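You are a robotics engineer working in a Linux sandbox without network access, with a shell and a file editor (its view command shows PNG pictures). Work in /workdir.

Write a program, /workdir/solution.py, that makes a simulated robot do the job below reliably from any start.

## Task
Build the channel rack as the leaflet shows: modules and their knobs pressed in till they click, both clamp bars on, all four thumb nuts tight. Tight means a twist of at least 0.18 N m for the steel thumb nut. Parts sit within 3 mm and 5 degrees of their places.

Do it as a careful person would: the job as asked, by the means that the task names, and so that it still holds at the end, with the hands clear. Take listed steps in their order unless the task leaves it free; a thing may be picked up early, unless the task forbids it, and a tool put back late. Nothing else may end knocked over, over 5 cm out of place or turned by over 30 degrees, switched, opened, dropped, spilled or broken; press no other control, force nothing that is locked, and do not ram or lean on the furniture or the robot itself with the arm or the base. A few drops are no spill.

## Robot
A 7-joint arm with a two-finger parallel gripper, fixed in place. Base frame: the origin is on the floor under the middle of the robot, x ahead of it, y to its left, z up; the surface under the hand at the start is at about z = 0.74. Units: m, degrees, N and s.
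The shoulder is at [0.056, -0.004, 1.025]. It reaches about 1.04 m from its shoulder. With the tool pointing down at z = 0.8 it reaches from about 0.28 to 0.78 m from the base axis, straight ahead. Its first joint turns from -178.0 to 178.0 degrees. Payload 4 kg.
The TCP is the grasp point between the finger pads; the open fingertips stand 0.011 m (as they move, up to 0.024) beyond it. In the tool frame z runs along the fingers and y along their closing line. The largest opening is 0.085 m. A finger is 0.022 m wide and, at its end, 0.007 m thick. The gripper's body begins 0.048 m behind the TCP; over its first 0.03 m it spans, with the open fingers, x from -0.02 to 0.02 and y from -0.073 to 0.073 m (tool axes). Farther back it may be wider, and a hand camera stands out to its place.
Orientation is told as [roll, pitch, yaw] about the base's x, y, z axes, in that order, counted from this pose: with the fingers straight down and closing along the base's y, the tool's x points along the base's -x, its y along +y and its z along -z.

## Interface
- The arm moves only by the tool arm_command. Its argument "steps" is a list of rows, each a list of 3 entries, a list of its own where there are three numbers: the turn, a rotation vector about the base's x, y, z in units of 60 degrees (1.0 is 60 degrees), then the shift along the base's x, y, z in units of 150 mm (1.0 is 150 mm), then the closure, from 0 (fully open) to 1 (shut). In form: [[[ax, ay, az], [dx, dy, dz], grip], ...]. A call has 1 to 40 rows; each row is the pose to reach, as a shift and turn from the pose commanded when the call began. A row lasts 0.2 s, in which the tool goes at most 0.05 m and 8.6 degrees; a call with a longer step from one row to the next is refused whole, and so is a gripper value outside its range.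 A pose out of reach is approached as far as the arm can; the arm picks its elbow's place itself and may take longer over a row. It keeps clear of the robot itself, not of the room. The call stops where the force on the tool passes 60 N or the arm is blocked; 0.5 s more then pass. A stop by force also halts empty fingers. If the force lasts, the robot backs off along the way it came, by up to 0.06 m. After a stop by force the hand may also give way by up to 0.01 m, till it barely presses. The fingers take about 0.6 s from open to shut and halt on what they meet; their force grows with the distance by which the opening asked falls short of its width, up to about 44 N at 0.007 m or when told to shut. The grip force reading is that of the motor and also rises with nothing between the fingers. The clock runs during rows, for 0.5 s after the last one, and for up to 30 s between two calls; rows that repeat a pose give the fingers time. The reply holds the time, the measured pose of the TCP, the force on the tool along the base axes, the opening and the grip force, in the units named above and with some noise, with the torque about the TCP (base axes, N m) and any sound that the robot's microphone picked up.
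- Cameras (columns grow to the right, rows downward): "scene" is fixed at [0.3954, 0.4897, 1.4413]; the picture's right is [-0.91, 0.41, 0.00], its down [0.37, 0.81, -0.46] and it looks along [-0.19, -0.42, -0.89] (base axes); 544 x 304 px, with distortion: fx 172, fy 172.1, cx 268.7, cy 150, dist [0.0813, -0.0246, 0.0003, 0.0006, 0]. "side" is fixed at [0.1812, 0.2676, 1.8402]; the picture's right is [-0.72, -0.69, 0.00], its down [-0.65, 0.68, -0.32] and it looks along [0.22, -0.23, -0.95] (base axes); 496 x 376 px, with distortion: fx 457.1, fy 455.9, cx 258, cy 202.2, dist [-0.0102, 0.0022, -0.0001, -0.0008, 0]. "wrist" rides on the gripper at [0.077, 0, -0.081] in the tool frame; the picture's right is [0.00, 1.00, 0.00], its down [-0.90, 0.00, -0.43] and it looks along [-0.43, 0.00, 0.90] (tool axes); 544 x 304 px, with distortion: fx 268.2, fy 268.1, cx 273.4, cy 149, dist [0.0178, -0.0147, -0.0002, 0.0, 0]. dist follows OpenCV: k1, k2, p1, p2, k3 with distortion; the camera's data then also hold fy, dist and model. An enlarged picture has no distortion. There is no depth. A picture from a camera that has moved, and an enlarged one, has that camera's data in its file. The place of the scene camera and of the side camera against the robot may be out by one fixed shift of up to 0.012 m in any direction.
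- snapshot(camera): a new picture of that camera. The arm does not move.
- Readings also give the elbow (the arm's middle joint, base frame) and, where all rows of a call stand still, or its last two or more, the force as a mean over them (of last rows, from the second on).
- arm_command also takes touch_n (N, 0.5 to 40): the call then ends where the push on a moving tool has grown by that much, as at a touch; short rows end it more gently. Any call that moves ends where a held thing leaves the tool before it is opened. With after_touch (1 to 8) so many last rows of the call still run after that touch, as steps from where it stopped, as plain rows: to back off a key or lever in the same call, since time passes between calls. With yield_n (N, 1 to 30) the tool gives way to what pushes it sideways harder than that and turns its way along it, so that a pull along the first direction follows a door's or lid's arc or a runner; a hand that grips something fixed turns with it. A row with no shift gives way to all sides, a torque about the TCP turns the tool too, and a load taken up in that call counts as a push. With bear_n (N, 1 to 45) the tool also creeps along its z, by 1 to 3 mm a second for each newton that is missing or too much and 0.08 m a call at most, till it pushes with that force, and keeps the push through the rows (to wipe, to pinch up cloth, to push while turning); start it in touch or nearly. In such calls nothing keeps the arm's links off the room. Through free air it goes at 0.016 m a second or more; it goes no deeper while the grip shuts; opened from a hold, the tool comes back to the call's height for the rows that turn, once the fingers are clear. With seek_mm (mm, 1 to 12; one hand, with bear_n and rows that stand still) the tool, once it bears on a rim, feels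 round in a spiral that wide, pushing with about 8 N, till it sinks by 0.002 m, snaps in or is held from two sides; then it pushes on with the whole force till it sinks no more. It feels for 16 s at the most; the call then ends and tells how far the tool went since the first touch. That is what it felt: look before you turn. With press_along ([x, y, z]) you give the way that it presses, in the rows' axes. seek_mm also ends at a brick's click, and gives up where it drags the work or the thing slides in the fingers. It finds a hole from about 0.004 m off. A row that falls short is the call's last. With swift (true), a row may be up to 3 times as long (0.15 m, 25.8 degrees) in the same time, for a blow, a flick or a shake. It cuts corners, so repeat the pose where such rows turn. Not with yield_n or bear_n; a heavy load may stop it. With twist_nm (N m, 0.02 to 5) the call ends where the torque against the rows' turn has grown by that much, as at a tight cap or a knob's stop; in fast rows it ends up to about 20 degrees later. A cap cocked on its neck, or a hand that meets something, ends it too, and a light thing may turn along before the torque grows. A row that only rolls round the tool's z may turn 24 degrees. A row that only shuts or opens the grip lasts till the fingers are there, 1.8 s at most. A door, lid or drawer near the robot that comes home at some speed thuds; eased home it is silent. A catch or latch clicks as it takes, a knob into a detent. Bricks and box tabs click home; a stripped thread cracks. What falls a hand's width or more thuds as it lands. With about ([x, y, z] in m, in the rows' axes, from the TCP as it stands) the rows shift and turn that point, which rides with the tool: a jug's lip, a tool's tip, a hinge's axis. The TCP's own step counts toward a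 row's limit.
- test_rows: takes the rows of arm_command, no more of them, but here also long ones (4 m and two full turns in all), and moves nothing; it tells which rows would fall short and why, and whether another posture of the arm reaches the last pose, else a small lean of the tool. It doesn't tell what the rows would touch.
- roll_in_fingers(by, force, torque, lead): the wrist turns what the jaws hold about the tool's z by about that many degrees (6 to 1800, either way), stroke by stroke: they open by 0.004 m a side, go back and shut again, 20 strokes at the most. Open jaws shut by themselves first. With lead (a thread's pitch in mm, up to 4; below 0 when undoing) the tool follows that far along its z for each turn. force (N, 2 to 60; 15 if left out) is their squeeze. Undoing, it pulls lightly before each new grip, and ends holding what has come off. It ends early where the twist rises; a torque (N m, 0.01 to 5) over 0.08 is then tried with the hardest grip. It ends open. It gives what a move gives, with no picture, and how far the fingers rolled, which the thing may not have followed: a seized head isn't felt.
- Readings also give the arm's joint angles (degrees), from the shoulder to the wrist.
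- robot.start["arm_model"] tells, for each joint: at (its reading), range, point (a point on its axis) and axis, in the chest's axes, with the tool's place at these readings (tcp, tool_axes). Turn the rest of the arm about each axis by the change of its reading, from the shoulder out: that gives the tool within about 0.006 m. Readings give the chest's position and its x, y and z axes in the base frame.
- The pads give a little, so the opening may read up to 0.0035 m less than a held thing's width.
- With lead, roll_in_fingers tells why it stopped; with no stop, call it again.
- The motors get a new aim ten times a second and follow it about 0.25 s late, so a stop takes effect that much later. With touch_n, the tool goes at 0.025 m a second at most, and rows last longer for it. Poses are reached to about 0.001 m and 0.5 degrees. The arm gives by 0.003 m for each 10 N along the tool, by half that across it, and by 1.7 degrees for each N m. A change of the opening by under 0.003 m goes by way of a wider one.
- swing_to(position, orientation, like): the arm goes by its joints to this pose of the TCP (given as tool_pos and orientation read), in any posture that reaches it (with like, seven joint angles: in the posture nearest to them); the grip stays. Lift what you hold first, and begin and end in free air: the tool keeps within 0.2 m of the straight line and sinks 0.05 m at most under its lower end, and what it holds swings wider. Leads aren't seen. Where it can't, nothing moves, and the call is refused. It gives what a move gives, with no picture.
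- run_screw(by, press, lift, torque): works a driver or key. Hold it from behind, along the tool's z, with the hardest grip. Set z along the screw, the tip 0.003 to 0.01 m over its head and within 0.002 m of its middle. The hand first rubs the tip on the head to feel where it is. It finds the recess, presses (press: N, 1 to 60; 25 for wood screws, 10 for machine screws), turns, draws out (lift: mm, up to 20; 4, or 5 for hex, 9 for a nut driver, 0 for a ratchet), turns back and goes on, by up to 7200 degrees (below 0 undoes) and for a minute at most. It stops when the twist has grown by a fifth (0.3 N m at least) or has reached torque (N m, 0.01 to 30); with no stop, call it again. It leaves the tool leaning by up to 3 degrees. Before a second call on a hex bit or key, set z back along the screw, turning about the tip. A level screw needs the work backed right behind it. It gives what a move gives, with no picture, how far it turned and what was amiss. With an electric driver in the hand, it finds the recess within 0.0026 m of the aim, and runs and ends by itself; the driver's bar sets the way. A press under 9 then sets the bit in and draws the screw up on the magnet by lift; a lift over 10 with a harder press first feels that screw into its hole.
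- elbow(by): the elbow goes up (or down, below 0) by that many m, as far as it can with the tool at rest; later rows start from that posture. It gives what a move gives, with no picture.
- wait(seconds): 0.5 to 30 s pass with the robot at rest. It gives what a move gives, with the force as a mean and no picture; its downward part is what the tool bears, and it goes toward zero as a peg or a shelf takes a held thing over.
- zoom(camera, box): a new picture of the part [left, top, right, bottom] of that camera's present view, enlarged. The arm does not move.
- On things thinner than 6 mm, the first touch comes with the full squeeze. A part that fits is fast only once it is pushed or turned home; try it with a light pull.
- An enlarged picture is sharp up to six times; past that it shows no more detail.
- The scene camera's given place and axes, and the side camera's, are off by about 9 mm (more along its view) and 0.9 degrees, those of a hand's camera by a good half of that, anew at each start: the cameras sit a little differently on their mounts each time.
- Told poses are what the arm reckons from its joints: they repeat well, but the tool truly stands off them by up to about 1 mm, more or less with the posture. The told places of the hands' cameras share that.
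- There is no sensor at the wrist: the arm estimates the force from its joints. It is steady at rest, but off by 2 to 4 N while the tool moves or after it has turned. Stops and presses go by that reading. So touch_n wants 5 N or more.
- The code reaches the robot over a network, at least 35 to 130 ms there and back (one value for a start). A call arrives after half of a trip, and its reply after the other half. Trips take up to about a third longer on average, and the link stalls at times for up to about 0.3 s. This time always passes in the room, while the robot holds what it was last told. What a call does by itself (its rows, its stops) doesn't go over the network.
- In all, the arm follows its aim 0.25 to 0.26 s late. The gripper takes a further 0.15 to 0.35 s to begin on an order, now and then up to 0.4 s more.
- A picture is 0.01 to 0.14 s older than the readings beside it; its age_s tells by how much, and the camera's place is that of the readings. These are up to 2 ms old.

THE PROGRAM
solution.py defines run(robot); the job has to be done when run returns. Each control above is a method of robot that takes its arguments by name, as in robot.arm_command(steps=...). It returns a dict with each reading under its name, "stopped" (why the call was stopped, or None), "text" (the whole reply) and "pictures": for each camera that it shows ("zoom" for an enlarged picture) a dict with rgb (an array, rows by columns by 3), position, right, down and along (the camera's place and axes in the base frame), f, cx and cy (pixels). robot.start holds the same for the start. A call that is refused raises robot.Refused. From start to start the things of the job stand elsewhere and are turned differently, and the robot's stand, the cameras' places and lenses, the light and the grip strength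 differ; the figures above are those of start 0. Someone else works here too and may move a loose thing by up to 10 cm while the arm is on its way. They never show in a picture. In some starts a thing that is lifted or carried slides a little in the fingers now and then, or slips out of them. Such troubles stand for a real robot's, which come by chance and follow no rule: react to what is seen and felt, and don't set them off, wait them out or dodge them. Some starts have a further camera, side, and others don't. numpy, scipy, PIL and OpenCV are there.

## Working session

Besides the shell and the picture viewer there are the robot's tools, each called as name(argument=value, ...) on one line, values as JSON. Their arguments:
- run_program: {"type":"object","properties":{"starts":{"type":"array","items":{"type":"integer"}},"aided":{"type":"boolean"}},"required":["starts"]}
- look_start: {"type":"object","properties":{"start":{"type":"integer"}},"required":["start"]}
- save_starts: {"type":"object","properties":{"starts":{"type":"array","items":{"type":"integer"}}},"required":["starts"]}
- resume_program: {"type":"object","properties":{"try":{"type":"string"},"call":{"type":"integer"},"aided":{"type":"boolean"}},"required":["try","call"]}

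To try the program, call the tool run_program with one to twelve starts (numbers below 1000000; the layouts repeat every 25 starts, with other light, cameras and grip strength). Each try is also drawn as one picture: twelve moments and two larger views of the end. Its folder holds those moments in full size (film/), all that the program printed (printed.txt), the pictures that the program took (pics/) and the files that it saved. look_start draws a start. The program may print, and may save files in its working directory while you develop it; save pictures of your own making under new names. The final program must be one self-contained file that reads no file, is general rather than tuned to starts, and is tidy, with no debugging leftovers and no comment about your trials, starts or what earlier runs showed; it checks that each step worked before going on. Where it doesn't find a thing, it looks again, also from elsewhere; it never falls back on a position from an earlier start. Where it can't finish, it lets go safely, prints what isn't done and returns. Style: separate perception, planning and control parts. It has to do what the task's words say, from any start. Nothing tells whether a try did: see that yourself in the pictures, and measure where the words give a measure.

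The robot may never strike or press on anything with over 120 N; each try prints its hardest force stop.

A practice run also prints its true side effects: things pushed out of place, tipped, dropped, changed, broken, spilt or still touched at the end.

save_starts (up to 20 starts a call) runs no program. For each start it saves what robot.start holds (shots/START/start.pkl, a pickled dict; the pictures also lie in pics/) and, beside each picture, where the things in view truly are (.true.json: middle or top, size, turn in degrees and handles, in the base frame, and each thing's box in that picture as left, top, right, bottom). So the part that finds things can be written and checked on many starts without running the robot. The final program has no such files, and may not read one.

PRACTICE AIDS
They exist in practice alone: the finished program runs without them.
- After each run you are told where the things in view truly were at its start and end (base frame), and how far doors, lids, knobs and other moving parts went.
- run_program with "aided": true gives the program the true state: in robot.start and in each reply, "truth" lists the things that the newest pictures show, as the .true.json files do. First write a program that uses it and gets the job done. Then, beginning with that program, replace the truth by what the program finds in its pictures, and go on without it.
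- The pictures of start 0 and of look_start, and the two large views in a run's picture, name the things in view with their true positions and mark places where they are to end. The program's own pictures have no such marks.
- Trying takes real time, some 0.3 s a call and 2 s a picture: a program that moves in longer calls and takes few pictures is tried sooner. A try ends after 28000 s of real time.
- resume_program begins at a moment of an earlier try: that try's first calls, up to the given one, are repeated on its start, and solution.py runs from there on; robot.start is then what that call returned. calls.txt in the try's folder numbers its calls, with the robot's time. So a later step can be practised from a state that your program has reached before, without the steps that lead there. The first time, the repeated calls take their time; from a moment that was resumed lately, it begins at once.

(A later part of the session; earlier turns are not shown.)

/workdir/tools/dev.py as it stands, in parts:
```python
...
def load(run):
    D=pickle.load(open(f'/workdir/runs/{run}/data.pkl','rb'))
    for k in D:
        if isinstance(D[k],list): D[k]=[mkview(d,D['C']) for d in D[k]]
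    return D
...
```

```bash
cd /workdir; cat src/30_kin.py src/40_plan.py
```

```text
# ======================================================================================
# Planning
# ======================================================================================

ROW_SECONDS = 0.2


class Kinematics:
    """The arm's joint model, used to choose postures and to test reach."""

    LIMIT_MARGIN = np.array([8.0, 6.0, 8.0, 1.0, 8.0, 4.0, 8.0])

    def __init__(self, start):
        model = start["arm_model"]
        chest = pose(np.array(start["chest axes"]).T, start["chest position"])
        self.rest = np.array(model["at"], float)
        self.range = np.array(model["range"], float)
        self.points = apply(chest, model["point"])
        self.axes = unit(np.array(model["axis"]) @ chest[:3, :3].T)
        self.tool = chest @ pose(np.array(model["tool_axes"]).T, model["tcp"])
        self.column = self.points[0, :2]
        self.shoulder = np.r_[self.column, self.points[1, 2]]
        self.upper = np.linalg.norm(self.points[3] - self.points[1])
        self.fore = np.linalg.norm(self.points[5] - self.points[3])
        self.hand = np.linalg.norm(self.tool[:3, 3] - self.points[5])
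        self.nearest, self.farthest = 0.25, self.upper + self.fore - 0.012

    def forward(self, joints):
        """Tool pose and Jacobian at the given joint angles."""
        frame, points, axes = np.eye(4), [], []
        for point, axis, angle in zip(self.points, self.axes, np.radians(joints - self.rest)):
            points.append(frame[:3, :3] @ point + frame[:3, 3])
            axes.append(frame[:3, :3] @ axis)
            rotation = cv2.Rodrigues(axis * angle)[0]
            frame = frame @ pose(rotation, point - rotation @ point)
        tool = frame @ self.tool
        return tool, np.c_[np.cross(axes, tool[:3, 3] - np.array(points)), axes].T

    def azimuth(self, position):
        return bearing(np.asarray(position)[:2] - self.column)

    def spans(self, tool):
        wrist = tool[:3, 3] - self.hand * tool[:3, 2] - self.shoulder
        outward = tool[:2, 3] - self.column
        return (wrist[:2] @ unit(outward) > 0.18 and np.linalg.norm(outward) > 0.17
                and self.nearest < np.linalg.norm(wrist) < self.farthest)

    def drawn_in(self, tool):
        """The pose, shifted level so that the arm is neither stretched out nor has its upper arm upright."""
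        wrist = tool[:3, 3] - self.hand * tool[:3, 2] - self.shoulder
        forward, up = self.upper * np.sin(np.radians(10.0)), self.upper * np.cos(np.radians(10.0))
        low = max(forward + np.sqrt(max(self.fore ** 2 - min(wrist[2] - up, 0.0) ** 2, 0.0)), self.nearest)
        high = np.sqrt(max(self.farthest ** 2 - wrist[2] ** 2, low ** 2))
        radius = np.linalg.norm(wrist[:2])
        return shift(*wrist[:2] * (np.clip(radius, low, high) / radius - 1.0)) @ tool

    def posture(self, tool):
        """Joint angles for a tool pose with the elbow as high as it can be, or None."""
        if not self.spans(tool):
            return None
        wrist = tool[:3, 3] - self.hand * tool[:3, 2] - self.shoulder
        span, base = np.linalg.norm(wrist), bearing(wrist)
        bend = np.arccos((span ** 2 - self.upper ** 2 - self.fore ** 2) / (2 * self.upper * self.fore))
        lift = np.arccos(wrist[2] / span) - np.arctan2(self.fore * np.sin(bend), self.upper + self.fore * np.cos(bend))
        local = (turn("y", -np.degrees(lift + bend)) @ turn("z", -base) @ tool)[:3, :3]
        spin = np.degrees(np.arctan2(local[2, 1], -local[2, 0]))
        seed = np.array([base, np.degrees(lift), 0.0, np.degrees(bend), -bearing(local[:, 2]),
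                         np.degrees(np.arccos(np.clip(local[2, 2], -1, 1))), wrap(180.0 - spin)])
        for swivel in (0.0, 20.0, -20.0, 40.0, -40.0):
            joints = self._solve(tool, seed, swivel)
            if joints is None:
                return None
            inside = np.minimum(joints - self.range[:, 0], self.range[:, 1] - joints) >= self.LIMIT_MARGIN
            if not inside[:6].all() or joints[5] < 10.0:
                if swivel == 0.0:
                    return None
            elif inside[6]:
                return joints
        return None

    def _solve(self, tool, seed, swivel):
        joints, free = seed.copy(), [0, 1, 3, 4, 5, 6]
        joints[2] = swivel
        for _ in range(30):
            now, jacobian = self.forward(joints)
            error = np.r_[tool[:3, 3] - now[:3, 3], cv2.Rodrigues(tool[:3, :3] @ now[:3, :3].T)[0].ravel()]
            if np.linalg.norm(error) < 3e-4:
                return wrap(joints)
            jacobian = jacobian[:, free]
            step = np.degrees(np.linalg.solve(jacobian.T @ jacobian + 1e-6 * np.eye(6), jacobian.T @ error))
            joints[free] += step * min(1.0, 20.0 / np.abs(step).max())
        return None


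def viewing_pose(target, distance, heading, slant):
    """Tool pose from which the camera sees the target above the fingers, looking outward by `slant`."""
    tool = hand_pose((0.0, 0.0, 0.0), heading, slant + 15.0)
    ray = np.array([-np.sin(np.radians(15.0)), 0.0, np.cos(np.radians(15.0))])
    return shift(*(np.asarray(target) - apply(tool, CAMERA_MOUNT[:3, 3] + distance * ray))) @ tool


@dataclass(frozen=True)
class Step:
    """One part that the leaflet names, and its spot on the rack."""
    kind: str
    x: float
    y: float
    colour: str = ""
    where: str = ""

    def __str__(self):
        return f"{self.colour or self.where} {self.kind}"


SIDES = {"back": 1, "front": -1, "left": -1, "right": 1}
STEPS = ([Step("module", slot_x(i), 0.0, colour) for i, colour in enumerate(LEAFLET_ORDER)]
         + [Step("knob", slot_x(LEAFLET_ORDER.index(colour)), SHAFT_Y, colour) for colour in KNOB_COLOURS]
         + [Step("bar", 0.0, SIDES[side] * STUD_AT[1], where=side) for side in ("back", "front")]
         + [Step("nut", SIDES[end] * STUD_AT[0], SIDES[side] * STUD_AT[1], where=f"{side} {end}")
            for side, end in (("back", "left"), ("front", "right"), ("back", "right"), ("front", "left"))])


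def top_points(blocks, step=5 * MM):
    """Points that cover the top faces of the boxes."""
    faces = []
    for low, high in blocks:
        xs, ys = (np.linspace(low[k], high[k], int(np.ceil((high[k] - low[k]) / step)) + 1) for k in (0, 1))
        faces.append(np.stack(np.meshgrid(xs, ys, [high[2]]), axis=-1).reshape(-1, 3))
    return np.vstack(faces)


class Scene:
    """What is known of the table: the rack, the furniture round it, and the loose and the fitted parts."""

    SHAPES = {"module": top_points(BLOCKS["module"][[0, 2, 3]]), "bar": top_points(BLOCKS["bar"]),
              "knob": np.vstack([ring(KNOB_RADIUS), ring(5 * MM, 6)]),
              "nut": np.vstack([ring(NUT_RADIUS, 24), ring(7 * MM, 8)])}
    CASE = top_points([centred(RACK)] + [centred((6 * MM, 6 * MM, 0), x, y, STUD_HEIGHT)
                                         for x, y in corners(-STUD_AT, STUD_AT)], 7 * MM)
    BOARD = top_points([centred((*LEAFLET, 0), y=LEAFLET[1] / 2)], 12 * MM)
    RIM = rectangle(*(TRAY[:2] - TRAY_WALL), step=3 * MM, trim=0.0)[:, :3]

    def __init__(self, rack):
        self.rack = rack
        self.leaflet = self.room = None
        self.trays, self.loose, self.fitted = [], [], []

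    @property
    def table(self):
        return self.rack[2, 3] - RACK[2]

    @property
    def back(self):
        """The bearing from the rack's front to its back."""
        return yaw_of(self.rack) + 90.0

    def place(self, step):
        """Where a step's part belongs."""
        return self.rack @ shift(step.x, step.y, FITTED_HEIGHT[step.kind])

    def outline(self):
        """The rack's outline with what is fitted so far."""
        spots = {kind: [apply(inverse(self.rack), thing.pose[:3, 3]) for thing in self.fitted if thing.kind == kind]
                 for kind in ("module", "bar")}
        return rack_outline([round(x / SLOT_PITCH) + 3 for x, _, _ in spots["module"]],
                            [np.sign(y) for _, y, _ in spots["bar"]])

    def obstacles(self, without=None):
        foot = self.leaflet
        if foot is None:
            foot = self.rack @ shift(0.0, 0.11, -RACK[2]) @ turn("x", LEAFLET_SLOPE)
        prop = foot @ shift(y=LEAFLET[1]) @ turn("x", -2 * LEAFLET_SLOPE)
        clouds = [apply(self.rack, self.CASE), apply(foot, self.BOARD), apply(prop, self.BOARD)]
        clouds += [apply(tray, self.RIM) for tray in self.trays]
        clouds += [apply(thing.pose, self.SHAPES[thing.kind]) for thing in self.loose + self.fitted
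                   if thing is not without]
        return np.vstack(clouds)


def clearance(frame, blocks, points, enough=0.05):
    """The least distance from the boxes, held at `frame`, to the points; below 0 where they overlap."""
    local = apply(inverse(frame), points)
    least = enough
    for low, high in blocks:
        gaps = np.maximum(low - local, local - high)
        gaps = gaps[gaps.max(axis=1) < least]
        if len(gaps):
            least = min(least, (np.linalg.norm(np.maximum(gaps, 0), axis=1) + np.minimum(gaps.max(axis=1), 0)).min())
    return float(least)


def nearby(points, position, radius):
    return points[np.abs(points[:, :2] - position[:2]).max(axis=1) < radius]


def eased(seconds):
    """Shares of the way, one for each row, that start and end gently."""
    count = max(1, int(np.ceil(seconds * np.pi / 2 / ROW_SECONDS)))
    return (1 - np.cos(np.pi * np.arange(1, count + 1) / count)) / 2


def between(start, goal, shares):
    way = goal[:3, 3] - start[:3, 3]
    rotation = Rotation.from_matrix(goal[:3, :3] @ start[:3, :3].T).as_rotvec()
    return [pose(Rotation.from_rotvec(rotation * share).as_matrix() @ start[:3, :3], start[:3, 3] + way * share)
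            for share in shares]


def straight(start, goal, speed, spin):
    """Rows along the straight line between two poses."""
    seconds = max(np.linalg.norm(goal[:3, 3] - start[:3, 3]) / speed, angle_between(start, goal) / spin)
    return between(start, goal, eased(seconds))


@dataclass
class Load:
    """A part in the fingers, its pose in the tool frame and its width between the pads."""
    thing: Thing
    seat: np.ndarray
    width: float


@dataclass
class Grip:
    """A planned grasp: tool pose, width of the part there, and whether it can be fitted without a new grasp."""
    tool: np.ndarray
    width: float
    direct: bool


class Planner:
    """Chooses views, grasps and routes that the arm can reach and that clear the scene."""

    SPEED, SPIN = 0.22, 40.0
    HOVER = 70 * MM

    def __init__(self, kinematics, scene):
        self.kinematics, self.scene = kinematics, scene

    def arc(self, start, goal, wrist_angle, pace):
        """Rows that swing the tool round the arm's column without winding the last joint past its stop."""
        def polar(tool):
            azimuth = self.kinematics.azimuth(tool[:3, 3])
            radius = np.linalg.norm(tool[:2, 3] - self.kinematics.column)
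            return np.array([azimuth, radius, tool[2, 3], wrap(yaw_of(tool) - azimuth)])

        first, last = polar(start), polar(goal)
        first[3] = wrist_angle + wrap(first[3] - wrist_angle)
        leans = [(turn("z", -yaw_of(tool)) @ tool)[:3, :3] for tool in (start, goal)]
        lean = Rotation.from_matrix(leans[1] @ leans[0].T).as_rotvec()
        way = last - first
        length = np.linalg.norm([np.radians(way[0]) * max(first[1], last[1]), way[1], way[2]])
        angle = np.hypot(way[0] + way[3], np.degrees(np.linalg.norm(lean)))
        rows = []
        for share in eased(max(length / self.SPEED, angle / self.SPIN) / pace):
            azimuth, radius, height, twist = first + share * way
            rows.append(upright((*self.kinematics.column, height), azimuth) @ upright((radius, 0.0, 0.0), twist)
                        @ pose(Rotation.from_rotvec(lean * share).as_matrix() @ leans[0]))
        return rows

    def route(self, start, wrist_angle, goal, opening, load=None):
        """The lowest rows that go up, across and down to the goal clear of everything, or None."""
        points = self.scene.obstacles(load and load.thing)
        blocks, pace = hand_blocks(opening), 0.7 if load else 1.0

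        def room(tool):
            near = nearby(points, tool[:3, 3], 0.35)
            gap = clearance(tool, blocks, near)
            return min(gap, clearance(tool @ load.seat, BLOCKS[load.thing.kind], near)) if load else gap

        floor = min(room(start), room(goal), 10 * MM) - 2 * MM
        low, high = sorted((start[2, 3], goal[2, 3]))
        for height in [low] + list(high + np.array([0.0, 0.02, 0.04, 0.07, 0.1, 0.14, 0.2, 0.28])):
            ends = [raised(tool, max(height - tool[2, 3], 0.0)) for tool in (start, goal)]
            across = [self.kinematics.drawn_in(tool) for tool in self.arc(*ends, wrist_angle, pace)]
            if not all(room(tool) > 20 * MM for tool in across[::2] + across[-1:]):
                continue
            ends = [self.kinematics.drawn_in(tool) for tool in ends]
            up, down = (straight(a, b, self.SPEED * pace, self.SPIN) for a, b in ((start, ends[0]), (ends[1], goal)))
            if all(room(tool) > floor for tool in up + down):
                return up + across + down
        return None

    def recess(self, tool):
        """A high pose over the same side of the table, at which the arm is at ease."""
        azimuth = np.clip(self.kinematics.azimuth(tool[:3, 3]), -120.0, 120.0)
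        return upright((*self.kinematics.column, 0.0), azimuth) @ hand_pose((0.42, 0.0, self.scene.table + 0.36), 0.0)

    def usable(self, tool, opening, margin=20 * MM, without=None):
        return (self.kinematics.spans(tool) and self.kinematics.posture(tool) is not None
                and clearance(tool, hand_blocks(opening), self.scene.obstacles(without)) > margin)

    def view(self, target, distance, headings, slants, opening):
        """The first of the given viewing poses that the arm can take, or None."""
        poses = [viewing_pose(target, distance, heading, slant) for slant in slants for heading in headings]
        poses.sort(key=lambda tool: apart(tool, self.kinematics.drawn_in(tool)) > 0.02)
        return next((tool for tool in poses if self.usable(tool, opening)), None)

    def grasps(self, thing):
        """Every way to take the part, as (cost, tool pose, width of the part there)."""
        if thing.kind == "module":
            frame = thing.pose @ shift(0.0, HANDLE_Y, 3 * MM)
            ways = [(cost, frame @ turn("z", heading), HANDLE[0] if heading % 180 else HANDLE[1])
                    for cost, heading in ((0.0, 90), (8.0, -90), (6.0, 0), (6.0, 180))]
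        elif thing.kind == "bar":
            ways = [(abs(x) / (4 * MM), thing.pose @ upright((x, 0.0, 1.5 * MM - BAR[2]), heading), BAR[1])
                    for x in (0.0, -SLOT_PITCH / 2, SLOT_PITCH / 2) for heading in (0, 180)]
        else:
            depth, width = (13 * MM, 2 * KNOB_RADIUS) if thing.kind == "knob" else (9.5 * MM, 2 * NUT_RADIUS)
            frame = upright(thing.pose[:3, 3] - depth * UP, self.kinematics.azimuth(thing.pose[:3, 3]))
            ways = [(abs(heading) / 60 + abs(x) / MM, frame @ turn("z", heading) @ shift(x=x), width)
                    for heading in range(-150, 151, 10) for x in (0.0, -3 * MM, 3 * MM)]
        for (cost, frame, width), lean in itertools.product(ways, range(-45, 46, 5)):
            corner = np.clip(lean / 20, -1, 1) * 6 * MM
            lift = (FINGER_HALF_WIDTH - abs(corner)) * abs(np.sin(np.radians(lean)))
            tool = frame @ hand_pose((0.0, 0.0, lift), 0.0, lean) @ shift(corner, 0.0, -fingertip(width))
            yield cost + abs(lean) / (3 if lean > 0 else 2), tool, width

    def room_for_hand(self, tool, opening, points):
        """The room round the fingers, up to 6 mm, on the way down to a pose; the body needs 6 mm more."""
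        stops = [raised(tool, height) for height in (0.0, self.HOVER / 2, self.HOVER)]
        if not all(self.kinematics.spans(stop) for stop in stops):
            return -1.0
        fingers, body = np.split(hand_blocks(opening), [8])
        return min(min(clearance(stop, fingers, points, 6 * MM), clearance(stop, body, points, 12 * MM) - 6 * MM)
                   for stop in stops)

    def delivery(self, kind, seat, width, place, points):
        """The part's pose at its place, turned as its symmetry allows so that the hand fits there, or None."""
        if kind in ("knob", "nut"):
            natural = self.scene.back - yaw_of(place @ inverse(seat))
            turns = natural + np.array([0.0, 20.0, -20.0, 45.0, -45.0, 90.0, -90.0])
        else:
            turns = (0.0, 180.0) if kind == "bar" else (0.0,)
        for angle in turns:
            tool = place @ turn("z", angle) @ inverse(seat)
            if self.room_for_hand(tool, width + 8 * MM, points) > 1.0 * MM and self.kinematics.posture(tool) is not None:
                return place @ turn("z", angle)
        return None

    def grasp(self, thing, place):
        """The best reachable grip that leaves room round the hand, or None."""
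        obstacles = self.scene.obstacles(thing)
        points, points_there = (nearby(obstacles, frame[:3, 3], 0.35) for frame in (thing.pose, place))
        best, least = None, np.inf
        for cost, tool, width in sorted(self.grasps(thing), key=lambda option: option[0]):
            if cost >= least:
                break
            room = self.room_for_hand(tool, width + 14 * MM, points)
            cost += 2.0 * (6.0 - room / MM)
            if room < 1.0 * MM or cost >= least or self.kinematics.posture(tool) is None:
                continue
            if thing.kind == "nut":
                direct = tool[2, 2] < -0.999
            else:
                direct = self.delivery(thing.kind, inverse(tool) @ thing.pose, width, place, points_there) is not None
            cost += 0.0 if direct else 15.0
            if cost < least:
                best, least = Grip(tool, width, direct), cost
        return best

    def resting_place(self, load, home):
        """A clear spot within easy reach to set the load down on, as the part's pose there, or None."""
        thing, scene = load.thing, self.scene
        points = scene.obstacles(thing)
        spine, radius = ([(0, y, 0) for y in (-0.04, 0, 0.04)], 0.03) if thing.kind == "module" else ([(0, 0, 0)], 0.022)
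        places = []
        for x, y in itertools.product(np.arange(-0.48, 0.481, 0.015), np.arange(-0.2, 0.121, 0.015)):
            spot = apply(scene.rack, (x, y, HEIGHT[thing.kind] + TRAY_FLOOR - RACK[2]))
            reach = np.linalg.norm(spot[:2] - self.kinematics.column)
            for twist in (0.0, 45.0, -45.0, 90.0, -90.0) if thing.kind == "module" else (0.0,):
                place = upright(spot, self.kinematics.azimuth(spot) + twist - yaw_of(inverse(load.seat)))
                if 0.38 < reach < 0.66 and scene.room.at(apply(place, spine)).min() > radius:
                    places.append((apart(place, thing.pose) + abs(twist) / 900 + max(reach - 0.58, 0.0) * 3, place))
        for _, place in sorted(places, key=lambda option: option[0]):
            tool = place @ inverse(load.seat)
            if clearance(place, BLOCKS[thing.kind] + [[0, 0, -1], [0, 0, 1]], points) < 18 * MM:
                continue
            if self.usable(tool, 0.04, 12 * MM, thing) and self.kinematics.spans(raised(tool, self.HOVER)):
                grip = self.grasp(replace(thing, pose=place), home)
                if grip is not None and grip.direct:
                    return place
        return None
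```

```bash
cd /workdir; cat src/50_arm.py; cat tools/hooks.py tools/drive.py tools/lg.sh
```

```text
# ======================================================================================
# Control
# ======================================================================================


class Trouble(Exception):
    """A step did not come out as planned; the caller looks again and retries."""


class Arm:
    """Moves the tool to poses in the frame that the hand camera measures in."""

    STRAIGHT_DOWN = np.diag([-1.0, 1.0, -1.0])
    MOST_ROWS = 40
    GIVE = 0.42 * MM  # how far the commanded pose runs ahead for each newton of push

    def __init__(self, robot):
        self.robot = robot
        self.kinematics = Kinematics(robot.start)
        self.closure = 0.0
        self.bias = np.zeros(3)
        self.sounds = ""
        self.read(robot.start)
        self.commanded = self.told.copy()

    def read(self, reply):
        rotation = Rotation.from_euler("xyz", reply["orientation"], degrees=True).as_matrix()
        self.told = pose(rotation @ self.STRAIGHT_DOWN, reply["tool_pos"])
        self.force = np.array(reply.get("mean force", reply["wrist_force"]), float)
        self.opening = float(reply["gripper_width"])
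        self.joints = np.array(reply["joint angles"], float)
        self.stopped = reply["stopped"]
        self.text = reply["text"]
        self.sounds += " " + str(reply.get("heard", ""))

    @property
    def pose(self):
        return shift(*-self.bias) @ self.told

    @property
    def aim(self):
        return shift(*-self.bias) @ self.commanded

    def follow(self, poses, **options):
        """Runs one row for each pose. Returns whether all of them ran."""
        for first in range(0, len(poses), self.MOST_ROWS):
            told = [shift(*self.bias) @ tool for tool in poses[first:first + self.MOST_ROWS]]
            turns = Rotation.from_matrix([tool[:3, :3] @ self.commanded[:3, :3].T for tool in told])
            rows = [[(rotation / 60).tolist(), ((tool[:3, 3] - self.commanded[:3, 3]) / 0.15).tolist(), self.closure]
                    for tool, rotation in zip(told, turns.as_rotvec(degrees=True))]
            self.read(self.robot.arm_command(steps=rows, **options))
            if self.stopped or "out of reach" in self.text:
                self.commanded = self.nearest_on(self.commanded, told[-1])
                return False
            self.commanded = told[-1]
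            if "bear_n" in options:
                self.commanded = raised(self.told, -self.GIVE * options["bear_n"])
        return True

    def settle(self):
        """In free air: takes the measured pose for the commanded one if the two have come apart."""
        self.commanded = self.nearest_on(self.commanded, self.commanded)

    def nearest_on(self, start, end):
        """Where the commanded pose is left when the tool halts on its way along a line."""
        way = unit(end[:3, 3] - start[:3, 3])
        spot = pose(end[:3, :3], end[:3, 3] + way * ((self.told[:3, 3] - end[:3, 3]) @ way))
        close = np.linalg.norm(spot[:3, 3] - self.told[:3, 3]) < 1.5 * MM and angle_between(spot, self.told) < 1.0
        return spot if close else self.told.copy()

    def move(self, goal, speed=0.12, spin=25.0, **options):
        return self.follow(straight(self.aim, goal, speed, spin), **options)

    def feel(self, goal, force, speed=0.025):
        """Goes toward the goal till the tool meets that force. Returns how far above the goal it ended."""
        count = max(1, int(np.ceil(np.linalg.norm(goal[:3, 3] - self.aim[:3, 3]) / (speed * ROW_SECONDS))))
        self.follow(between(self.aim, goal, np.arange(1, count + 1) / count) + [goal], touch_n=force)
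        return self.pose[2, 3] - goal[2, 3]

    def hold(self, rows, **options):
        return self.follow([self.aim] * rows, **options)

    def seek(self, radius, force):
        """Bears down and feels round for a hole, then lets the push go."""
        self.hold(2, bear_n=force, seek_mm=radius / MM, press_along=[0.0, 0.0, -1.0])
        self.move(self.pose)

    def set_opening(self, width):
        self.closure = float(np.clip(1.0 - width / FULL_OPENING, 0.0, 1.0))
        self.hold(2)

    def swing(self, target, joints):
        """Goes by the joints to the target, in the given posture."""
        goal = shift(*self.bias) @ target
        angles = Rotation.from_matrix(goal[:3, :3] @ self.STRAIGHT_DOWN).as_euler("xyz", degrees=True)
        try:
            self.read(self.robot.swing_to(position=goal[:3, 3].tolist(), orientation=angles.tolist(),
                                          like=joints.tolist()))
        except self.robot.Refused:
            return False
        arrived = not self.stopped and np.linalg.norm(self.told[:3, 3] - goal[:3, 3]) < 3 * MM
        self.commanded = goal if arrived else self.told.copy()
        return arrived

    def roll(self, degrees, **options):
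        """Turns what is between the fingers about the tool's axis, stroke by stroke."""
        self.read(self.robot.roll_in_fingers(by=degrees, **options))
        self.commanded = self.told.copy()
        self.closure = float(np.clip(1.0 - self.opening / FULL_OPENING, 0.0, 1.0))

    def lift_elbow(self):
        """Undoes the sideways drift of the elbow that turning moves bring about."""
        self.read(self.robot.elbow(by=0.3))

    def rest(self, seconds=0.5):
        self.read(self.robot.wait(seconds=seconds))


class HandCamera:
    """Takes enlarged, undistorted pictures with the camera on the hand."""

    WHOLE, HALVES = (0, 0, 544, 304), ((0, 0, 330, 186), (214, 0, 544, 186))

    def __init__(self, arm):
        self.arm = arm
        self.correction = None
        lens = arm.robot.start["pictures"]["wrist"]
        self.f, self.centre = lens["f"], np.array([lens["cx"], lens["cy"]])
        self.size = np.array(lens["rgb"].shape[1::-1])

    def take(self, box):
        picture = self.arm.robot.zoom(camera="wrist", box=[int(round(edge)) for edge in box])["pictures"]["zoom"]
        view = View(picture, self.arm.opening, self.correction)
        self.arm.bias = self.arm.told[:3, 3] - view.tool[:3, 3]
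        return view

    def frame(self, points):
        """The closest picture that holds the given points."""
        camera = self.arm.pose @ CAMERA_MOUNT @ (np.eye(4) if self.correction is None else self.correction)
        local = apply(inverse(camera), points)
        pixels = np.clip(self.centre + self.f * local[:, :2] / np.maximum(local[:, 2:], 0.02), 0, self.size)
        half = self.size / 2 * np.clip((np.ptp(pixels, axis=0) / self.size).max(), 1 / 6, 1.0)
        middle = np.clip((pixels.min(axis=0) + pixels.max(axis=0)) / 2, half, self.size - half)
        return self.take(np.r_[middle - half, middle + half])


# ---- development hooks ----
import time,pickle,base64,re,traceback
np.set_printoptions(precision=2,suppress=True,linewidth=200)
def pv(T): return np.r_[T[:3,3]*1e3,Rotation.from_matrix(T[:3,:3]).as_euler('xyz',degrees=True)]
class DEV: calls=0; t=0.0; views=[]; verbose=False
def log(*a): print(f'[{DEV.calls} {DEV.t:.0f}s]',*a,file=open('log.txt','a'))
class Tap:
    def __init__(s,robot): s.r=robot; s.start=robot.start; s.Refused=robot.Refused
    def __getattr__(s,name):
        def call(**k):
            r=getattr(s.r,name)(**k); DEV.calls+=1; DEV.t=r.get('t',DEV.t); DEV.reply=r
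            if name not in('zoom','snapshot'):
                o={a:b for a,b in k.items() if a!='steps'}
                extra=' '.join(l for l in r['text'].split('\n') if not re.match(r'(t|tool_pos|orientation|wrist_force|moment|gripper_width|grasp_force|joint angles|elbow|chest position|chest axes|mean force|joints allow[^:]*):',l))
                extra=re.sub(r'stopped in row.*','',extra)
                if DEV.verbose or (extra and name!='elbow') or r.get('stopped'): log(name,len(k.get('steps',[])),o,'pos',np.array(r.get('tool_pos',[0]))*1e3,'F',r.get('mean force',r.get('wrist_force')),'M',r.get('moment'),'w',r.get('gripper_width'),'|',str(r.get('stopped'))[:75],'|',extra)
            return r
        return call
_take=HandCamera.take
def take(self,box):
    v=_take(self,box); d=dict(v.__dict__); d['rgb']=v.rgb.astype(np.uint8); d.pop('clear'); d['call']=DEV.calls
    with open('views.pkl','ab') as f: pickle.dump(d,f)
    return v
HandCamera.take=take
def note(tag,*a):
    if len(a)==3 and isinstance(a[1],Fit):
        log(tag,a[0],'d',to_twist(inverse(a[2])@a[1].pose)*([1e3]*3+[57.3]*3),f'sup {a[1].support:.2f} seen {a[1].seen:.2f}')
        with open('fits.pkl','ab') as f: pickle.dump((DEV.calls,tag,None if a[0] is None else a[0].kind,a[1].pose,a[2]),f)
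    else: log(tag,*[round(x*1e3,1) if isinstance(x,float) and abs(x)<.2 else x for x in a])
def plain(th): return (th.kind,th.pose,th.rgb,th.quality,th.colour)
def save(w,tag):
    sc=w.scene
    S=dict(calls=DEV.calls,C=w.camera.correction,rack=sc.rack,leaflet=sc.leaflet,trays=sc.trays,loose=[plain(t) for t in sc.loose],fitted=[plain(t) for t in sc.fitted],
           bias=w.arm.bias,commanded=w.arm.commanded,closure=w.arm.closure,load=None if w.load is None else (plain(w.load.thing),w.load.seat,w.load.width),room=sc.room and (sc.room.frame,(sc.room.radius*1e3).clip(0,255).astype(np.uint8)),lens=(w.camera.f,w.camera.centre,w.camera.size),kin=dict(w.kinematics.__dict__),
           told=w.arm.told,opening=w.arm.opening,joints=w.arm.joints,force=w.arm.force)
    pickle.dump(S,open(f'state_{tag}.pkl','wb')); log('saved',tag)
def restore(cls,robot,S):
    w=cls.__new__(cls); a=w.arm=Arm.__new__(Arm); a.robot=robot; K=Kinematics.__new__(Kinematics); K.__dict__.update(S['kin']); a.kinematics=w.kinematics=K
    for k in('bias','commanded','closure','told','opening','joints','force'): setattr(a,k,S[k])
    a.stopped=None; a.sounds=''; a.text=''
    c=w.camera=HandCamera.__new__(HandCamera); c.arm=a; c.correction=S['C']; c.f,c.centre,c.size=S['lens']
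    sc=w.scene=Scene(S['rack']); sc.leaflet=S['leaflet']; sc.trays=S['trays']; sc.loose=[Thing(*t) for t in S['loose']]; sc.fitted=[Thing(*t) for t in S['fitted']]
    sc.room=Room.__new__(Room); sc.room.frame,sc.room.radius=S['room'][0],S['room'][1]/1e3
    w.planner=Planner(K,sc); w.load=None if S['load'] is None else Load(Thing(*S['load'][0]),*S['load'][1:]); DEV.calls=S['calls']
    if w.load: w.load.thing=min((t for t in sc.loose if t.kind==w.load.thing.kind),key=lambda t:apart(t.pose,w.load.thing.pose))
    return w


def drive(w,steps):
    sc=w.scene
    for step in steps:
            th=w.choose(step)
            for k in range(4):
                try:
                    w.fetch(th,step); getattr(w,'fit_'+step.kind)(step); save(w,str(step).replace(' ','')); break
                except Trouble as e:
                    log('TROUBLE',th,e,w.arm.stopped,w.arm.opening); print(th,e)
                    if w.load:
                        if w.arm.opening>w.load.width-4*MM: raise
                        old=th.pose; th.pose=w.arm.pose@w.load.seat; log('LOST at',pv(th.pose),'from',pv(old)); w.load=None
                        w.camera.take(w.camera.WHOLE)
                        th.pose=upright((*th.pose[:2,3],old[2,3]),yaw_of(th.pose))
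                    else:
                        w.arm.set_opening(min(w.arm.opening+10*MM,FULL_OPENING))
                    w.arm.move(raised(w.arm.aim,0.04))
                    w.refind(th)
            else: raise Trouble('4 times')

#!/bin/bash
# compact log
grep -v -E '^(tool_pos|orientation|wrist_force|moment|gripper_width|grasp_force|joint|elbow|chest|mean)|saved|File|\^\^|~~|^    ' runs/$1/log.txt | sed -e 's/stopped in row \([0-9]*\): the force on the tool changed[^|]*|/touch \1|/' -e 's/arm_command/cmd/' -e 's/  */ /g' | cut -c1-${2:-190}
```

```bash
cd /workdir; cat src/60_job.py; cat exp7.py; cat tools/dev.py
```

```text
class Worker:
    """Gets about the table, looks at things and keeps the scene up to date."""

    CALIBRATION_VIEWS = ((0.0, 0.42, 0, 0), (-0.11, 0.22, 0, -5), (0.11, 0.22, 0, -5), (0.03, 0.27, 90, -20),
                         (0.0, 0.30, 150, 10), (0.0, 0.26, -40, 20), (0.0, 0.28, -90, -15), (0.0, 0.30, -140, -25))
    STATIONS = ((0.0, 0.15), (-0.38, 0.15), (-0.38, -0.02), (-0.38, -0.19), (0.0, -0.17), (0.38, -0.19),
                (0.38, -0.02), (0.38, 0.17))

    def __init__(self, robot):
        self.arm = Arm(robot)
        self.camera = HandCamera(self.arm)
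        self.kinematics = self.arm.kinematics
        self.scene = self.planner = self.load = None

    def travel(self, goal):
        """Goes to the goal clear of everything. If the arm runs into its own limits, it unwinds and goes on."""
        arm = self.arm
        for _ in range(2):
            rows = self.planner.route(arm.aim, arm.joints[6], goal, arm.opening, self.load)
            if rows is not None and arm.follow(rows):
                arm.settle()
                posture = self.kinematics.posture(goal)
                if posture is not None and posture[2] == 0.0 and abs(arm.joints[2]) > 22.0:
                    arm.lift_elbow()
                return
            if rows is not None and arm.stopped:
                raise Trouble("the arm stopped on its way")
            self.unwind(goal)
        raise Trouble("the arm can't get there")

    def unwind(self, goal):
        """Rises clear of the table and takes the arm's plainest posture on the goal's side."""
        note("UNWIND", self.arm.joints)
        arm, recess = self.arm, self.planner.recess(goal)
        height = max(self.scene.table + 0.24 - arm.aim[2, 3], 0.0)
        arm.move(self.kinematics.drawn_in(raised(arm.aim, height)))
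        if not arm.swing(recess, self.kinematics.posture(recess)):
            arm.lift_elbow()

    def look_from(self, target, distance, headings, slants):
        """Brings the camera to bear on the target. Returns whether it got there."""
        tool = self.planner.view(target, distance, headings, slants, self.arm.opening)
        if tool is None:
            return False
        self.travel(tool)
        return True

    def find_rack(self):
        for azimuth in (-20.0, 10.0, -50.0, 40.0, -80.0):
            middle = upright((*self.kinematics.column, TABLE_HEIGHT + RACK[2]), azimuth) @ upright((0.52, 0, 0), -90.0)
            tool = viewing_pose(middle[:3, 3], 0.5, azimuth, 0.0)
            above = raised(self.arm.aim, tool[2, 3] - self.arm.aim[2, 3])
            free = Planner(self.kinematics, None)
            self.arm.follow(straight(self.arm.aim, above, free.SPEED, free.SPIN)
                            + free.arc(above, tool, self.arm.joints[6], 1.0))
            rack = find_rack(self.camera.take(HandCamera.WHOLE), rack_outline(), middle)
            if rack is not None:
                self.scene = Scene(rack)
                self.planner = Planner(self.kinematics, self.scene)
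                return
        raise Trouble("the rack is not in sight")

    def calibrate(self):
        views, fits = [], []
        for x, distance, heading, slant in self.CALIBRATION_VIEWS:
            rack, back = self.scene.rack, self.scene.back
            if not self.look_from(apply(rack, (x, 0, 0)), distance, (back + heading, back + 0.8 * heading),
                                  (slant, slant / 2, 0, 10, -10)):
                continue
            view = self.camera.frame(apply(rack, corners((-0.2, -0.1, 0), (0.2, 0.1, 0))))
            _, start = search([view], rack_outline(), rack, 25 * MM, np.arange(-3.0, 3.1))[0]
            fit = fit_pose([view], rack_outline(), start, (20, 20, 10, 1.5, 1.5, 3),
                           reaches=np.array([3, 2, 1.5, 0.8, 0.5, 0.35]) * MM)
            if fit.support > 0.7:
                views.append(view)
                fits.append(fit)
                if len(fits) == 1:
                    self.scene.rack = upright(fit.pose[:3, 3], yaw_of(fit.pose))
        self.camera.correction, self.scene.rack, misfit = calibrate_hand_camera(views, fits)

    def survey(self):
        scene = self.scene
        if self.look_from(apply(scene.rack, (0.0, 0.25, 0.05)), 0.5, [scene.back], (30, 40, 20)):
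            scene.leaflet = find_leaflet(self.camera.take(HandCamera.WHOLE), scene.rack)
        views = []
        for x, y in self.STATIONS:
            target = apply(scene.rack, (x, y, -0.05))
            azimuth = self.kinematics.azimuth(target)
            headings = (scene.back, scene.back + wrap(azimuth - scene.back) / 2, azimuth)
            if self.look_from(target, 0.45, headings, (0, 10, -10, 20, -20, 30, -30, 40)):
                views += [self.camera.take(box) for box in HandCamera.HALVES]
        scene.trays, scene.room = find_trays(views, scene.rack), Room(views, scene.rack)
        scene.loose = (name_colours(find_things("module", views, scene.table), LEAFLET_ORDER)
                       + name_colours(find_things("knob", views, scene.table), KNOB_COLOURS)
                       + find_things("nut", views, scene.table)
                       + find_bars(views, scene.rack @ shift(0.0, -0.16, BAR_REST_HEIGHT - RACK[2]), 0.12,
                                   np.arange(-14.0, 14.1, 0.5)))


class Handler(Worker):
    """Picks parts up, carries them and sets them down."""

    LOOSE = {"module": ((5, 5, 0.5, 0.7, 0.7, 4), np.arange(-6.0, 6.1, 2.0)), "knob": ((5, 5, 0.3, 0.01, 0.01, 0.01), (0.0,)),
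             "nut": ((5, 5, 0.3, 0.01, 0.01, 0.01), (0.0,)), "bar": ((0.01, 5, 0.3, 0.01, 0.01, 1), (-1.0, 0.0, 1.0))}

    def look_closely(self, thing):
        """Measures a part from above it. Returns whether it is there."""
        view = self.camera.frame(extent(thing.kind, thing.pose, 20 * MM))
        radius = (0.0, 3 * MM) if thing.kind == "bar" else 12 * MM
        fit = measure(outline_of(thing), view, thing.pose, radius, *self.LOOSE[thing.kind])
        note("close look", thing, fit, thing.pose)
        if fit.support < 0.6:
            return False
        level = tilt_of(fit.pose) < 3.0
        thing.pose = upright(fit.pose[:3, 3], yaw_of(fit.pose)) if level else fit.pose
        return True

    def measure_bar(self, thing):
        """Measures a bar against the rack, in one picture that shows both its holes and the studs."""
        scene = self.scene
        if not self.look_from((thing.pose[:3, 3] + scene.rack[:3, 3]) / 2, 0.27, [scene.back], (0, 10, -10, -20, 20, -30)):
            raise Trouble("no view of the bar")
        view = self.camera.frame(np.vstack([extent("bar", thing.pose, 25 * MM), apply(scene.rack, corners(-RACK / 2, RACK / 2))]))
        bar = measure(bar_outline, view, thing.pose, 10 * MM, (5, 5, 1, 0.01, 0.2, 2), np.arange(-2.0, 2.1, 0.5))
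        rack = self.fit_rack(view)
        note("bar look", thing, bar, thing.pose)
        note("bar rack", None, rack, scene.rack)
        if bar.support < 0.7:
            raise Trouble("it is not where it was seen")
        seen = scene.rack @ inverse(rack.pose) @ bar.pose
        thing.pose = upright((*seen[:2, 3], thing.pose[2, 3]), yaw_of(seen))

    def pick(self, thing, place):
        """Takes the part between the fingers and lifts it. Returns the grip."""
        arm = self.arm
        if thing.kind == "bar":
            self.measure_bar(thing)
        for _ in range(3):
            grip, before = self.planner.grasp(thing, place), thing.pose
            if grip is None:
                raise Trouble("no way to grasp it")
            arm.closure = 1.0 - (grip.width + 14 * MM) / FULL_OPENING
            self.travel(raised(grip.tool, Planner.HOVER))
            if not self.look_closely(thing):
                raise Trouble("it is not where it was seen")
            if apart(before, thing.pose) < 5 * MM:
                break
        tool = thing.pose @ inverse(before) @ grip.tool
        arm.move(raised(tool, 26 * MM))
        if arm.feel(tool, 7.0) > 3 * MM:
            raise Trouble("the fingers met something")
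        arm.set_opening(0.0)
        if not -4 * MM < arm.opening - grip.width < 2 * MM:
            raise Trouble("the fingers missed it")
        self.load = Load(thing, inverse(arm.pose) @ thing.pose, grip.width)
        note("gripped", thing, pv(self.load.seat), arm.opening, tilt_of(tool @ turn("x", 180)))
        if not arm.move(raised(arm.aim, 25 * MM), speed=0.06):
            raise Trouble("it did not come along")
        return grip

    def check_load(self):
        """Measures how the part sits in the fingers. Returns how far any corner of it has shifted."""
        load = self.load
        view = self.camera.frame(extent(load.thing.kind, self.arm.pose @ load.seat, 14 * MM))
        fit = measure_in_fingers(view, load.thing, load.seat)
        note("in hand", load.thing, fit, view.tool @ load.seat)
        if fit.support < 0.6:
            raise Trouble("it is not seen in the fingers")
        before, load.seat = load.seat, inverse(view.tool) @ fit.pose
        return np.linalg.norm(extent(load.thing.kind, before) - extent(load.thing.kind, load.seat), axis=1).max()

    def mask(self, view, without=None):
        """Masks what the load and the fitted parts hide in a view."""
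        if self.load:
            for low, high in BLOCKS[self.load.thing.kind]:
                view.cover(view.tool @ self.load.seat, low - 1.5 * MM, high + 1.5 * MM)
        for thing in self.scene.fitted:
            for low, high in BLOCKS[thing.kind][2:] if thing.kind == "module" else BLOCKS[thing.kind]:
                view.cover(thing.pose, low - MM, high + MM)
        return view

    def fit_rack(self, view):
        return fit_pose([self.mask(view)], self.scene.outline(), self.scene.rack, (2, 2, 0.5, 0.2, 0.2, 0.5))

    def let_go(self):
        """Opens the fingers a little and draws them straight up."""
        load, self.load = self.load, None
        load.thing.pose = self.arm.pose @ load.seat
        self.arm.set_opening(load.width + 9 * MM)
        self.arm.move(raised(self.arm.aim, Planner.HOVER))

    def set_down(self, home):
        """Stands the load on a free spot, from where it can be taken with a better grip."""
        place = self.planner.resting_place(self.load, home)
        if place is None:
            raise Trouble("no free spot")
        self.travel(raised(place, 25 * MM) @ inverse(self.load.seat))
        self.check_load()
        self.arm.move(raised(place, 8 * MM) @ inverse(self.load.seat), speed=0.05)
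        self.arm.feel(raised(place, -10 * MM) @ inverse(self.load.seat), 6.0, speed=0.012)
        thing = self.load.thing
        self.let_go()
        thing.pose = upright(thing.pose[:3, 3], yaw_of(thing.pose))
        note("set down", thing, pv(thing.pose))

    def refind(self, thing):
        scene = self.scene
        azimuth = self.kinematics.azimuth(thing.pose[:3, 3])
        self.arm.closure = 0.0
        spot = np.r_[thing.pose[:2, 3], scene.table + HEIGHT[thing.kind]]
        for distance, turns in ((0.3, (0, 30, -30)), (0.4, (60, -60, 0))):
            if not self.look_from(spot, distance, azimuth + np.array(turns), (0, 10, -10, 20, 30, 40)):
                continue
            view = self.camera.take(HandCamera.WHOLE)
            others = [other for other in scene.loose + scene.fitted if other is not thing and other.kind == thing.kind]
            found = (find_bars([view], upright((*spot[:2], thing.pose[2, 3]), yaw_of(thing.pose)), 0.12, np.arange(-30, 30, 0.5))
                     if thing.kind == "bar" else find_things(thing.kind, [view], scene.table))
            found = [new for new in found if all(apart(new.pose, other.pose) > 12 * MM for other in others)
                     and (not thing.colour or colour_cost(new.rgb, thing.colour) < 25)]
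            note("refind", thing, [(pv(new.pose), new.rgb) for new in found])
            if found:
                thing.pose = min(found, key=lambda new: apart(new.pose, thing.pose)).pose
                return
        raise Trouble("lost")


class Builder(Handler):
    """Fits the parts to the rack."""

    def choose(self, step):
        things = [thing for thing in self.scene.loose if (thing.kind, thing.colour) == (step.kind, step.colour)]
        return min(things, key=lambda thing: apart(thing.pose, self.scene.place(step)))

    def fetch(self, thing, step):
        while not self.pick(thing, self.scene.place(step)).direct:
            self.set_down(self.scene.place(step))

    def approach(self, step, height):
        """Holds the load above its place and measures both. Returns the part's pose when it is home."""
        load, scene = self.load, self.scene
        for _ in range(3):
            place = self.planner.delivery(step.kind, load.seat, load.width, scene.place(step), scene.obstacles(load.thing))
            if place is None:
                raise Trouble("no room for the hand at the rack")
            self.travel(raised(place, height) @ inverse(load.seat))
            if self.check_load() < 5 * MM:
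                break
        if step.kind == "knob":
            plate = scene.rack @ shift(step.x, 0.0, PLATE[2])
            view = self.mask(self.camera.frame(extent("knob", place, 25 * MM)))
            fit = measure(joined(dial_outline, plate_outline), view, plate, 3 * MM, (2, 2, 0.2, 0.1, 0.1, 0.3))
            note("dial", None, fit, plate)
            correction = fit.pose @ inverse(plate)
        else:
            fit = self.fit_rack(self.camera.take(HandCamera.WHOLE))
            note("rack", None, fit, scene.rack)
            correction = fit.pose @ inverse(scene.rack)
        if fit.support < 0.5:
            raise Trouble("the rack is not where it was seen")
        return upright(apply(correction, place[:3, 3]), yaw_of(correction @ place))

    def lower(self, goal, force, speed=0.025):
        """Brings the load toward the goal till it meets that force. Returns how far above the goal it ended."""
        left = self.arm.feel(goal @ inverse(self.load.seat), force, speed)
        if self.arm.opening < self.load.width - 4 * MM:
            raise Trouble("it left the fingers")
        return left

    def done(self, thing, step):
        thing.pose = self.scene.place(step)
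        self.scene.loose.remove(thing)
        self.scene.fitted.append(thing)

    def fit_module(self, step):
        arm, thing = self.arm, self.load.thing
        home = self.approach(step, MODULE_HEIGHT + 22 * MM)
        arm.move(raised(home, 54 * MM) @ inverse(self.load.seat), speed=0.05)
        arm.sounds = ""
        left = self.lower(raised(home, 38 * MM), 10.0)
        note("entered", left, arm.force)
        if left > 9 * MM:
            arm.seek(3 * MM, 10.0)
            note("sought", arm.pose[2, 3] - home[2, 3], arm.text)
        for y, swing in ((-0.3, 1.5), (-0.6, 3.0), (-1.5, 1.5)):
            def foot_forward(height):
                return home @ shift(0.0, y * MM, height) @ shift(z=-17 * MM) @ turn("x", -swing) @ shift(z=17 * MM)
            self.lower(foot_forward(20 * MM), 13.0)
            left = self.lower(foot_forward(7 * MM), 11.0)
            note("inner", y, swing, left, arm.force)
            if left < 2 * MM:
                break
        left = self.lower(raised(home, -8 * MM), 15.0) - 8 * MM
        note("pressed", left, arm.sounds, arm.force)
        if "snap" not in arm.sounds:
            raise Trouble("it did not click")
        self.let_go()
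        view = self.camera.frame(extent("module", home))
        note("seated", thing, measure(outline_of(thing), view, home, 2 * MM, (2, 2, 0.3, 0.2, 0.2, 1)), home)
        self.done(thing, step)

    def fit_knob(self, step):
        arm, thing = self.arm, self.load.thing
        home = self.approach(step, 40 * MM)
        arm.move(raised(home, 14 * MM) @ inverse(self.load.seat), speed=0.04)
        arm.sounds = ""
        left = self.lower(raised(home, -8 * MM), 7.0, speed=0.012) - 8 * MM
        note("entered", left, arm.sounds, arm.force)
        if "snap" not in arm.sounds:
            self.camera.frame(extent("knob", home, 25 * MM))
            arm.seek(2.5 * MM, 14.0)
            note("sought", arm.pose[2, 3] - home[2, 3], arm.text)
        if "snap" not in arm.sounds:
            raise Trouble("it did not click")
        self.let_go()
        self.done(thing, step)

    def fit_bar(self, step):
        arm, thing = self.arm, self.load.thing
        home = self.approach(step, 55 * MM)
        arm.move(raised(home, 28 * MM) @ inverse(self.load.seat), speed=0.04)
        left = self.lower(raised(home, -6 * MM), 7.0, speed=0.012) - 6 * MM
        note("lowered", left, arm.sounds, arm.force)
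        self.check_load()
        if left > 3 * MM:
            arm.seek(5 * MM, 10.0)
            left = (arm.pose @ self.load.seat)[2, 3] - home[2, 3]
            note("sought", left, arm.text)
        if left > 3 * MM:
            raise Trouble("it does not go onto the studs")
        self.let_go()
        self.done(thing, step)

    def fit_nut(self, step):
        arm, thing = self.arm, self.load.thing
        home = self.approach(step, 45 * MM)
        stud = self.scene.rack @ shift(step.x, step.y, STUD_HEIGHT)
        self.camera.frame(extent("nut", stud, 20 * MM))
        arm.move(raised(home, 18 * MM) @ inverse(self.load.seat), speed=0.04)
        left = self.lower(home, 6.0, speed=0.012)
        note("lowered", left, arm.sounds, arm.force)
        self.camera.frame(extent("nut", stud, 20 * MM))
        for _ in range(5):
            arm.roll(1800.0, lead=1.0, torque=0.3)
            note("rolled", (arm.pose @ self.load.seat)[2, 3] - home[2, 3], arm.text)
            self.camera.frame(extent("nut", stud, 20 * MM))
def run(robot):
  try:
    w=restore(Builder,Tap(robot),STATE); sc=w.scene; arm=w.arm
    nuts=sorted([t for t in sc.loose if t.kind=='nut'],key=lambda t:-np.linalg.norm(t.pose[:2,3]))
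    for t in nuts: log(pv(t.pose),apply(inverse(sc.rack),t.pose[:3,3]))
    for th in (nuts[0],w.choose(STEPS[15])):
        az=w.kinematics.azimuth(th.pose[:3,3])
        for hs,ss in (((0,),(0,10,20)),((0,20,-20),(50,45,40)),((0,30,-30,60,-60),(-60,-55,-50,-45))):
            if w.look_from(th.pose[:3,3],0.24,az+np.array(hs),ss): w.camera.frame(extent('nut',th.pose,12*MM))
    p=sc.rack@shift(.162,-.06,.02)
    for hs,ss in (((0,),(0,10,20)),((0,30,-30,60,-60),(-65,-60,-55,-50,-45))):
        if w.look_from(p[:3,3],0.24,sc.back+np.array(hs),ss): w.camera.frame(extent('nut',p,12*MM))
  except Exception as e:
    log(traceback.format_exc()); print(repr(e))
import glob,pickle,sys,time,os,re
exec(compile(''.join(open(f).read() for f in sorted(glob.glob('/workdir/src/*.py'))),'solution','exec'))
np.set_printoptions(precision=2,suppress=True,linewidth=200)
def pv(T): return np.r_[T[:3,3]*1e3,Rotation.from_matrix(T[:3,:3]).as_euler('xyz',degrees=True)]
def draw(view,shape=None,T=None,im=None,col=(0,255,0),k=1):
    if im is None:
        im=view.rgb.clip(0,255).astype(np.uint8)[:,:,::-1].copy()
        cs,_=cv2.findContours(1-view.clear,cv2.RETR_LIST,cv2.CHAIN_APPROX_NONE)
        cv2.drawContours(im,cs,-1,(255,0,255),1)
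        if k!=1: im=cv2.resize(im,None,fx=k,fy=k,interpolation=cv2.INTER_CUBIC)
    if shape is not None:
        o=shape(apply(inverse(T),view.eye)); px,_=view.project(apply(T,o[:,:3]))
        for u,v in (px+.5)*k-.5:
            if 0<=u<im.shape[1]-1 and 0<=v<im.shape[0]-1: im[int(round(v)),int(round(u))]=col
    return im
def sheet(ims,cols,out='/workdir/view/a.png'):
    H=max(i.shape[0] for i in ims);W=max(i.shape[1] for i in ims)
    ims=[cv2.copyMakeBorder(i,0,H-i.shape[0],0,W-i.shape[1],0) for i in ims]
    while len(ims)%cols: ims.append(ims[0]*0)
    cv2.imwrite(out,np.vstack([np.hstack(ims[i:i+cols]) for i in range(0,len(ims),cols)]))
def label(im,t): cv2.putText(im,str(t),(3,14),0,0.5,(0,0,0),3); cv2.putText(im,str(t),(3,14),0,0.5,(0,255,255),1); return im
sys.path.insert(0,'/workdir/tools'); from truth import truth
def mkview(d,C='keep'):
    v=View.__new__(View); v.__dict__.update(d); v.rgb=d['rgb'].astype(np.float32)
    v.calibrate(inverse(v.told)@v.camera if isinstance(C,str) else C); return v
def load(run):
    D=pickle.load(open(f'/workdir/runs/{run}/data.pkl','rb'))
    for k in D:
        if isinstance(D[k],list): D[k]=[mkview(d,D['C']) for d in D[k]]
    return D
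def mosaic(views,F,hx=.6,hy=.33,cell=.001):
    out=None
    for v in views:
        im,ok=v.rectify(F,hx,hy,cell)
        ys,xs=(np.indices(ok.shape)-np.array(ok.shape)[:,None,None]//2)*cell
        e=apply(inverse(F),v.eye); w=np.where(ok,1/(np.hypot(xs-e[0],ys-e[1])+.01),0)
        if out is None: out=im*0; W=w*0
        out[w>W]=im[w>W]; W=np.maximum(W,w)
    return out[::-1,:,::-1].clip(0,255).astype(np.uint8).copy()
def views(run,first=0,last=10**9):
    out=[]
    with open(f'/workdir/runs/{run}/views.pkl','rb') as f:
        while True:
            try: d=pickle.load(f)
            except EOFError: break
            if first<=d['call']<=last:
                v=mkview(d,None if np.allclose(d['told'],d['camera']) else 'keep'); out.append(v)
    return out
def fits(run):
    F=[]
    with open(f'/workdir/runs/{run}/fits.pkl','rb') as f:
        while True:
            try: F.append(pickle.load(f))
            except EOFError: break
    return F
```

```bash
cd /workdir; cat tools/truth.py; python3 - <<'E'
import json,glob
fs=sorted(glob.glob('shots/6/*/*.true.json')+glob.glob('shots/6/*.true.json'))
print(fs)
for f in fs[:3]:
    d=json.load(open(f))
    for t in (d if isinstance(d,list) else d.get('things',d)):
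        if any(k in json.dumps(t) for k in('nut','rack','stud','case')): print(json.dumps(t)[:400])
    print()
E
ls runs/020_start6 | head -50; cat runs/020_start6/printed.txt | tail -50
```

```text
import pickle,json,glob,numpy as np
def truth(s):
    th={}
    for f in glob.glob(f'/workdir/shots/{s%25}/pics/*.true.json'):
        for t in json.load(open(f))['things']: th[(t['name'],tuple(t['centre']))]=t
    return list(th.values())
['shots/6/pics/000_scene.true.json', 'shots/6/pics/000_side.true.json', 'shots/6/pics/000_wrist.true.json']
{"name": "rack case", "centre": [0.443, 0.105, 0.785], "size": [0.354, 0.144, 0.09], "yaw": -86.0, "tilt": 0, "foot_top_z": [0.74, 0.83], "box": [221, 82, 291, 153]}

{"name": "rack case", "centre": [0.443, 0.105, 0.785], "size": [0.354, 0.144, 0.09], "yaw": -86.0, "tilt": 0, "foot_top_z": [0.74, 0.83], "box": [190, 138, 283, 236]}

{"name": "rack case", "centre": [0.443, 0.105, 0.785], "size": [0.354, 0.144, 0.09], "yaw": -86.0, "tilt": 0, "foot_top_z": [0.74, 0.83], "box": [-5, 97, 287, 238]}

calls.txt
film
film.png
fits.pkl
log.txt
pics
printed.txt
solution.py
state_backbar.pkl
state_blueknob.pkl
state_bluemodule.pkl
state_frontbar.pkl
state_greenknob.pkl
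state_greenmodule.pkl
state_orangeknob.pkl
state_orangemodule.pkl
state_purpleknob.pkl
state_purplemodule.pkl
state_redknob.pkl
state_redmodule.pkl
state_survey.pkl
state_whitemodule.pkl
state_yellowknob.pkl
state_yellowmodule.pkl
views.pkl
```

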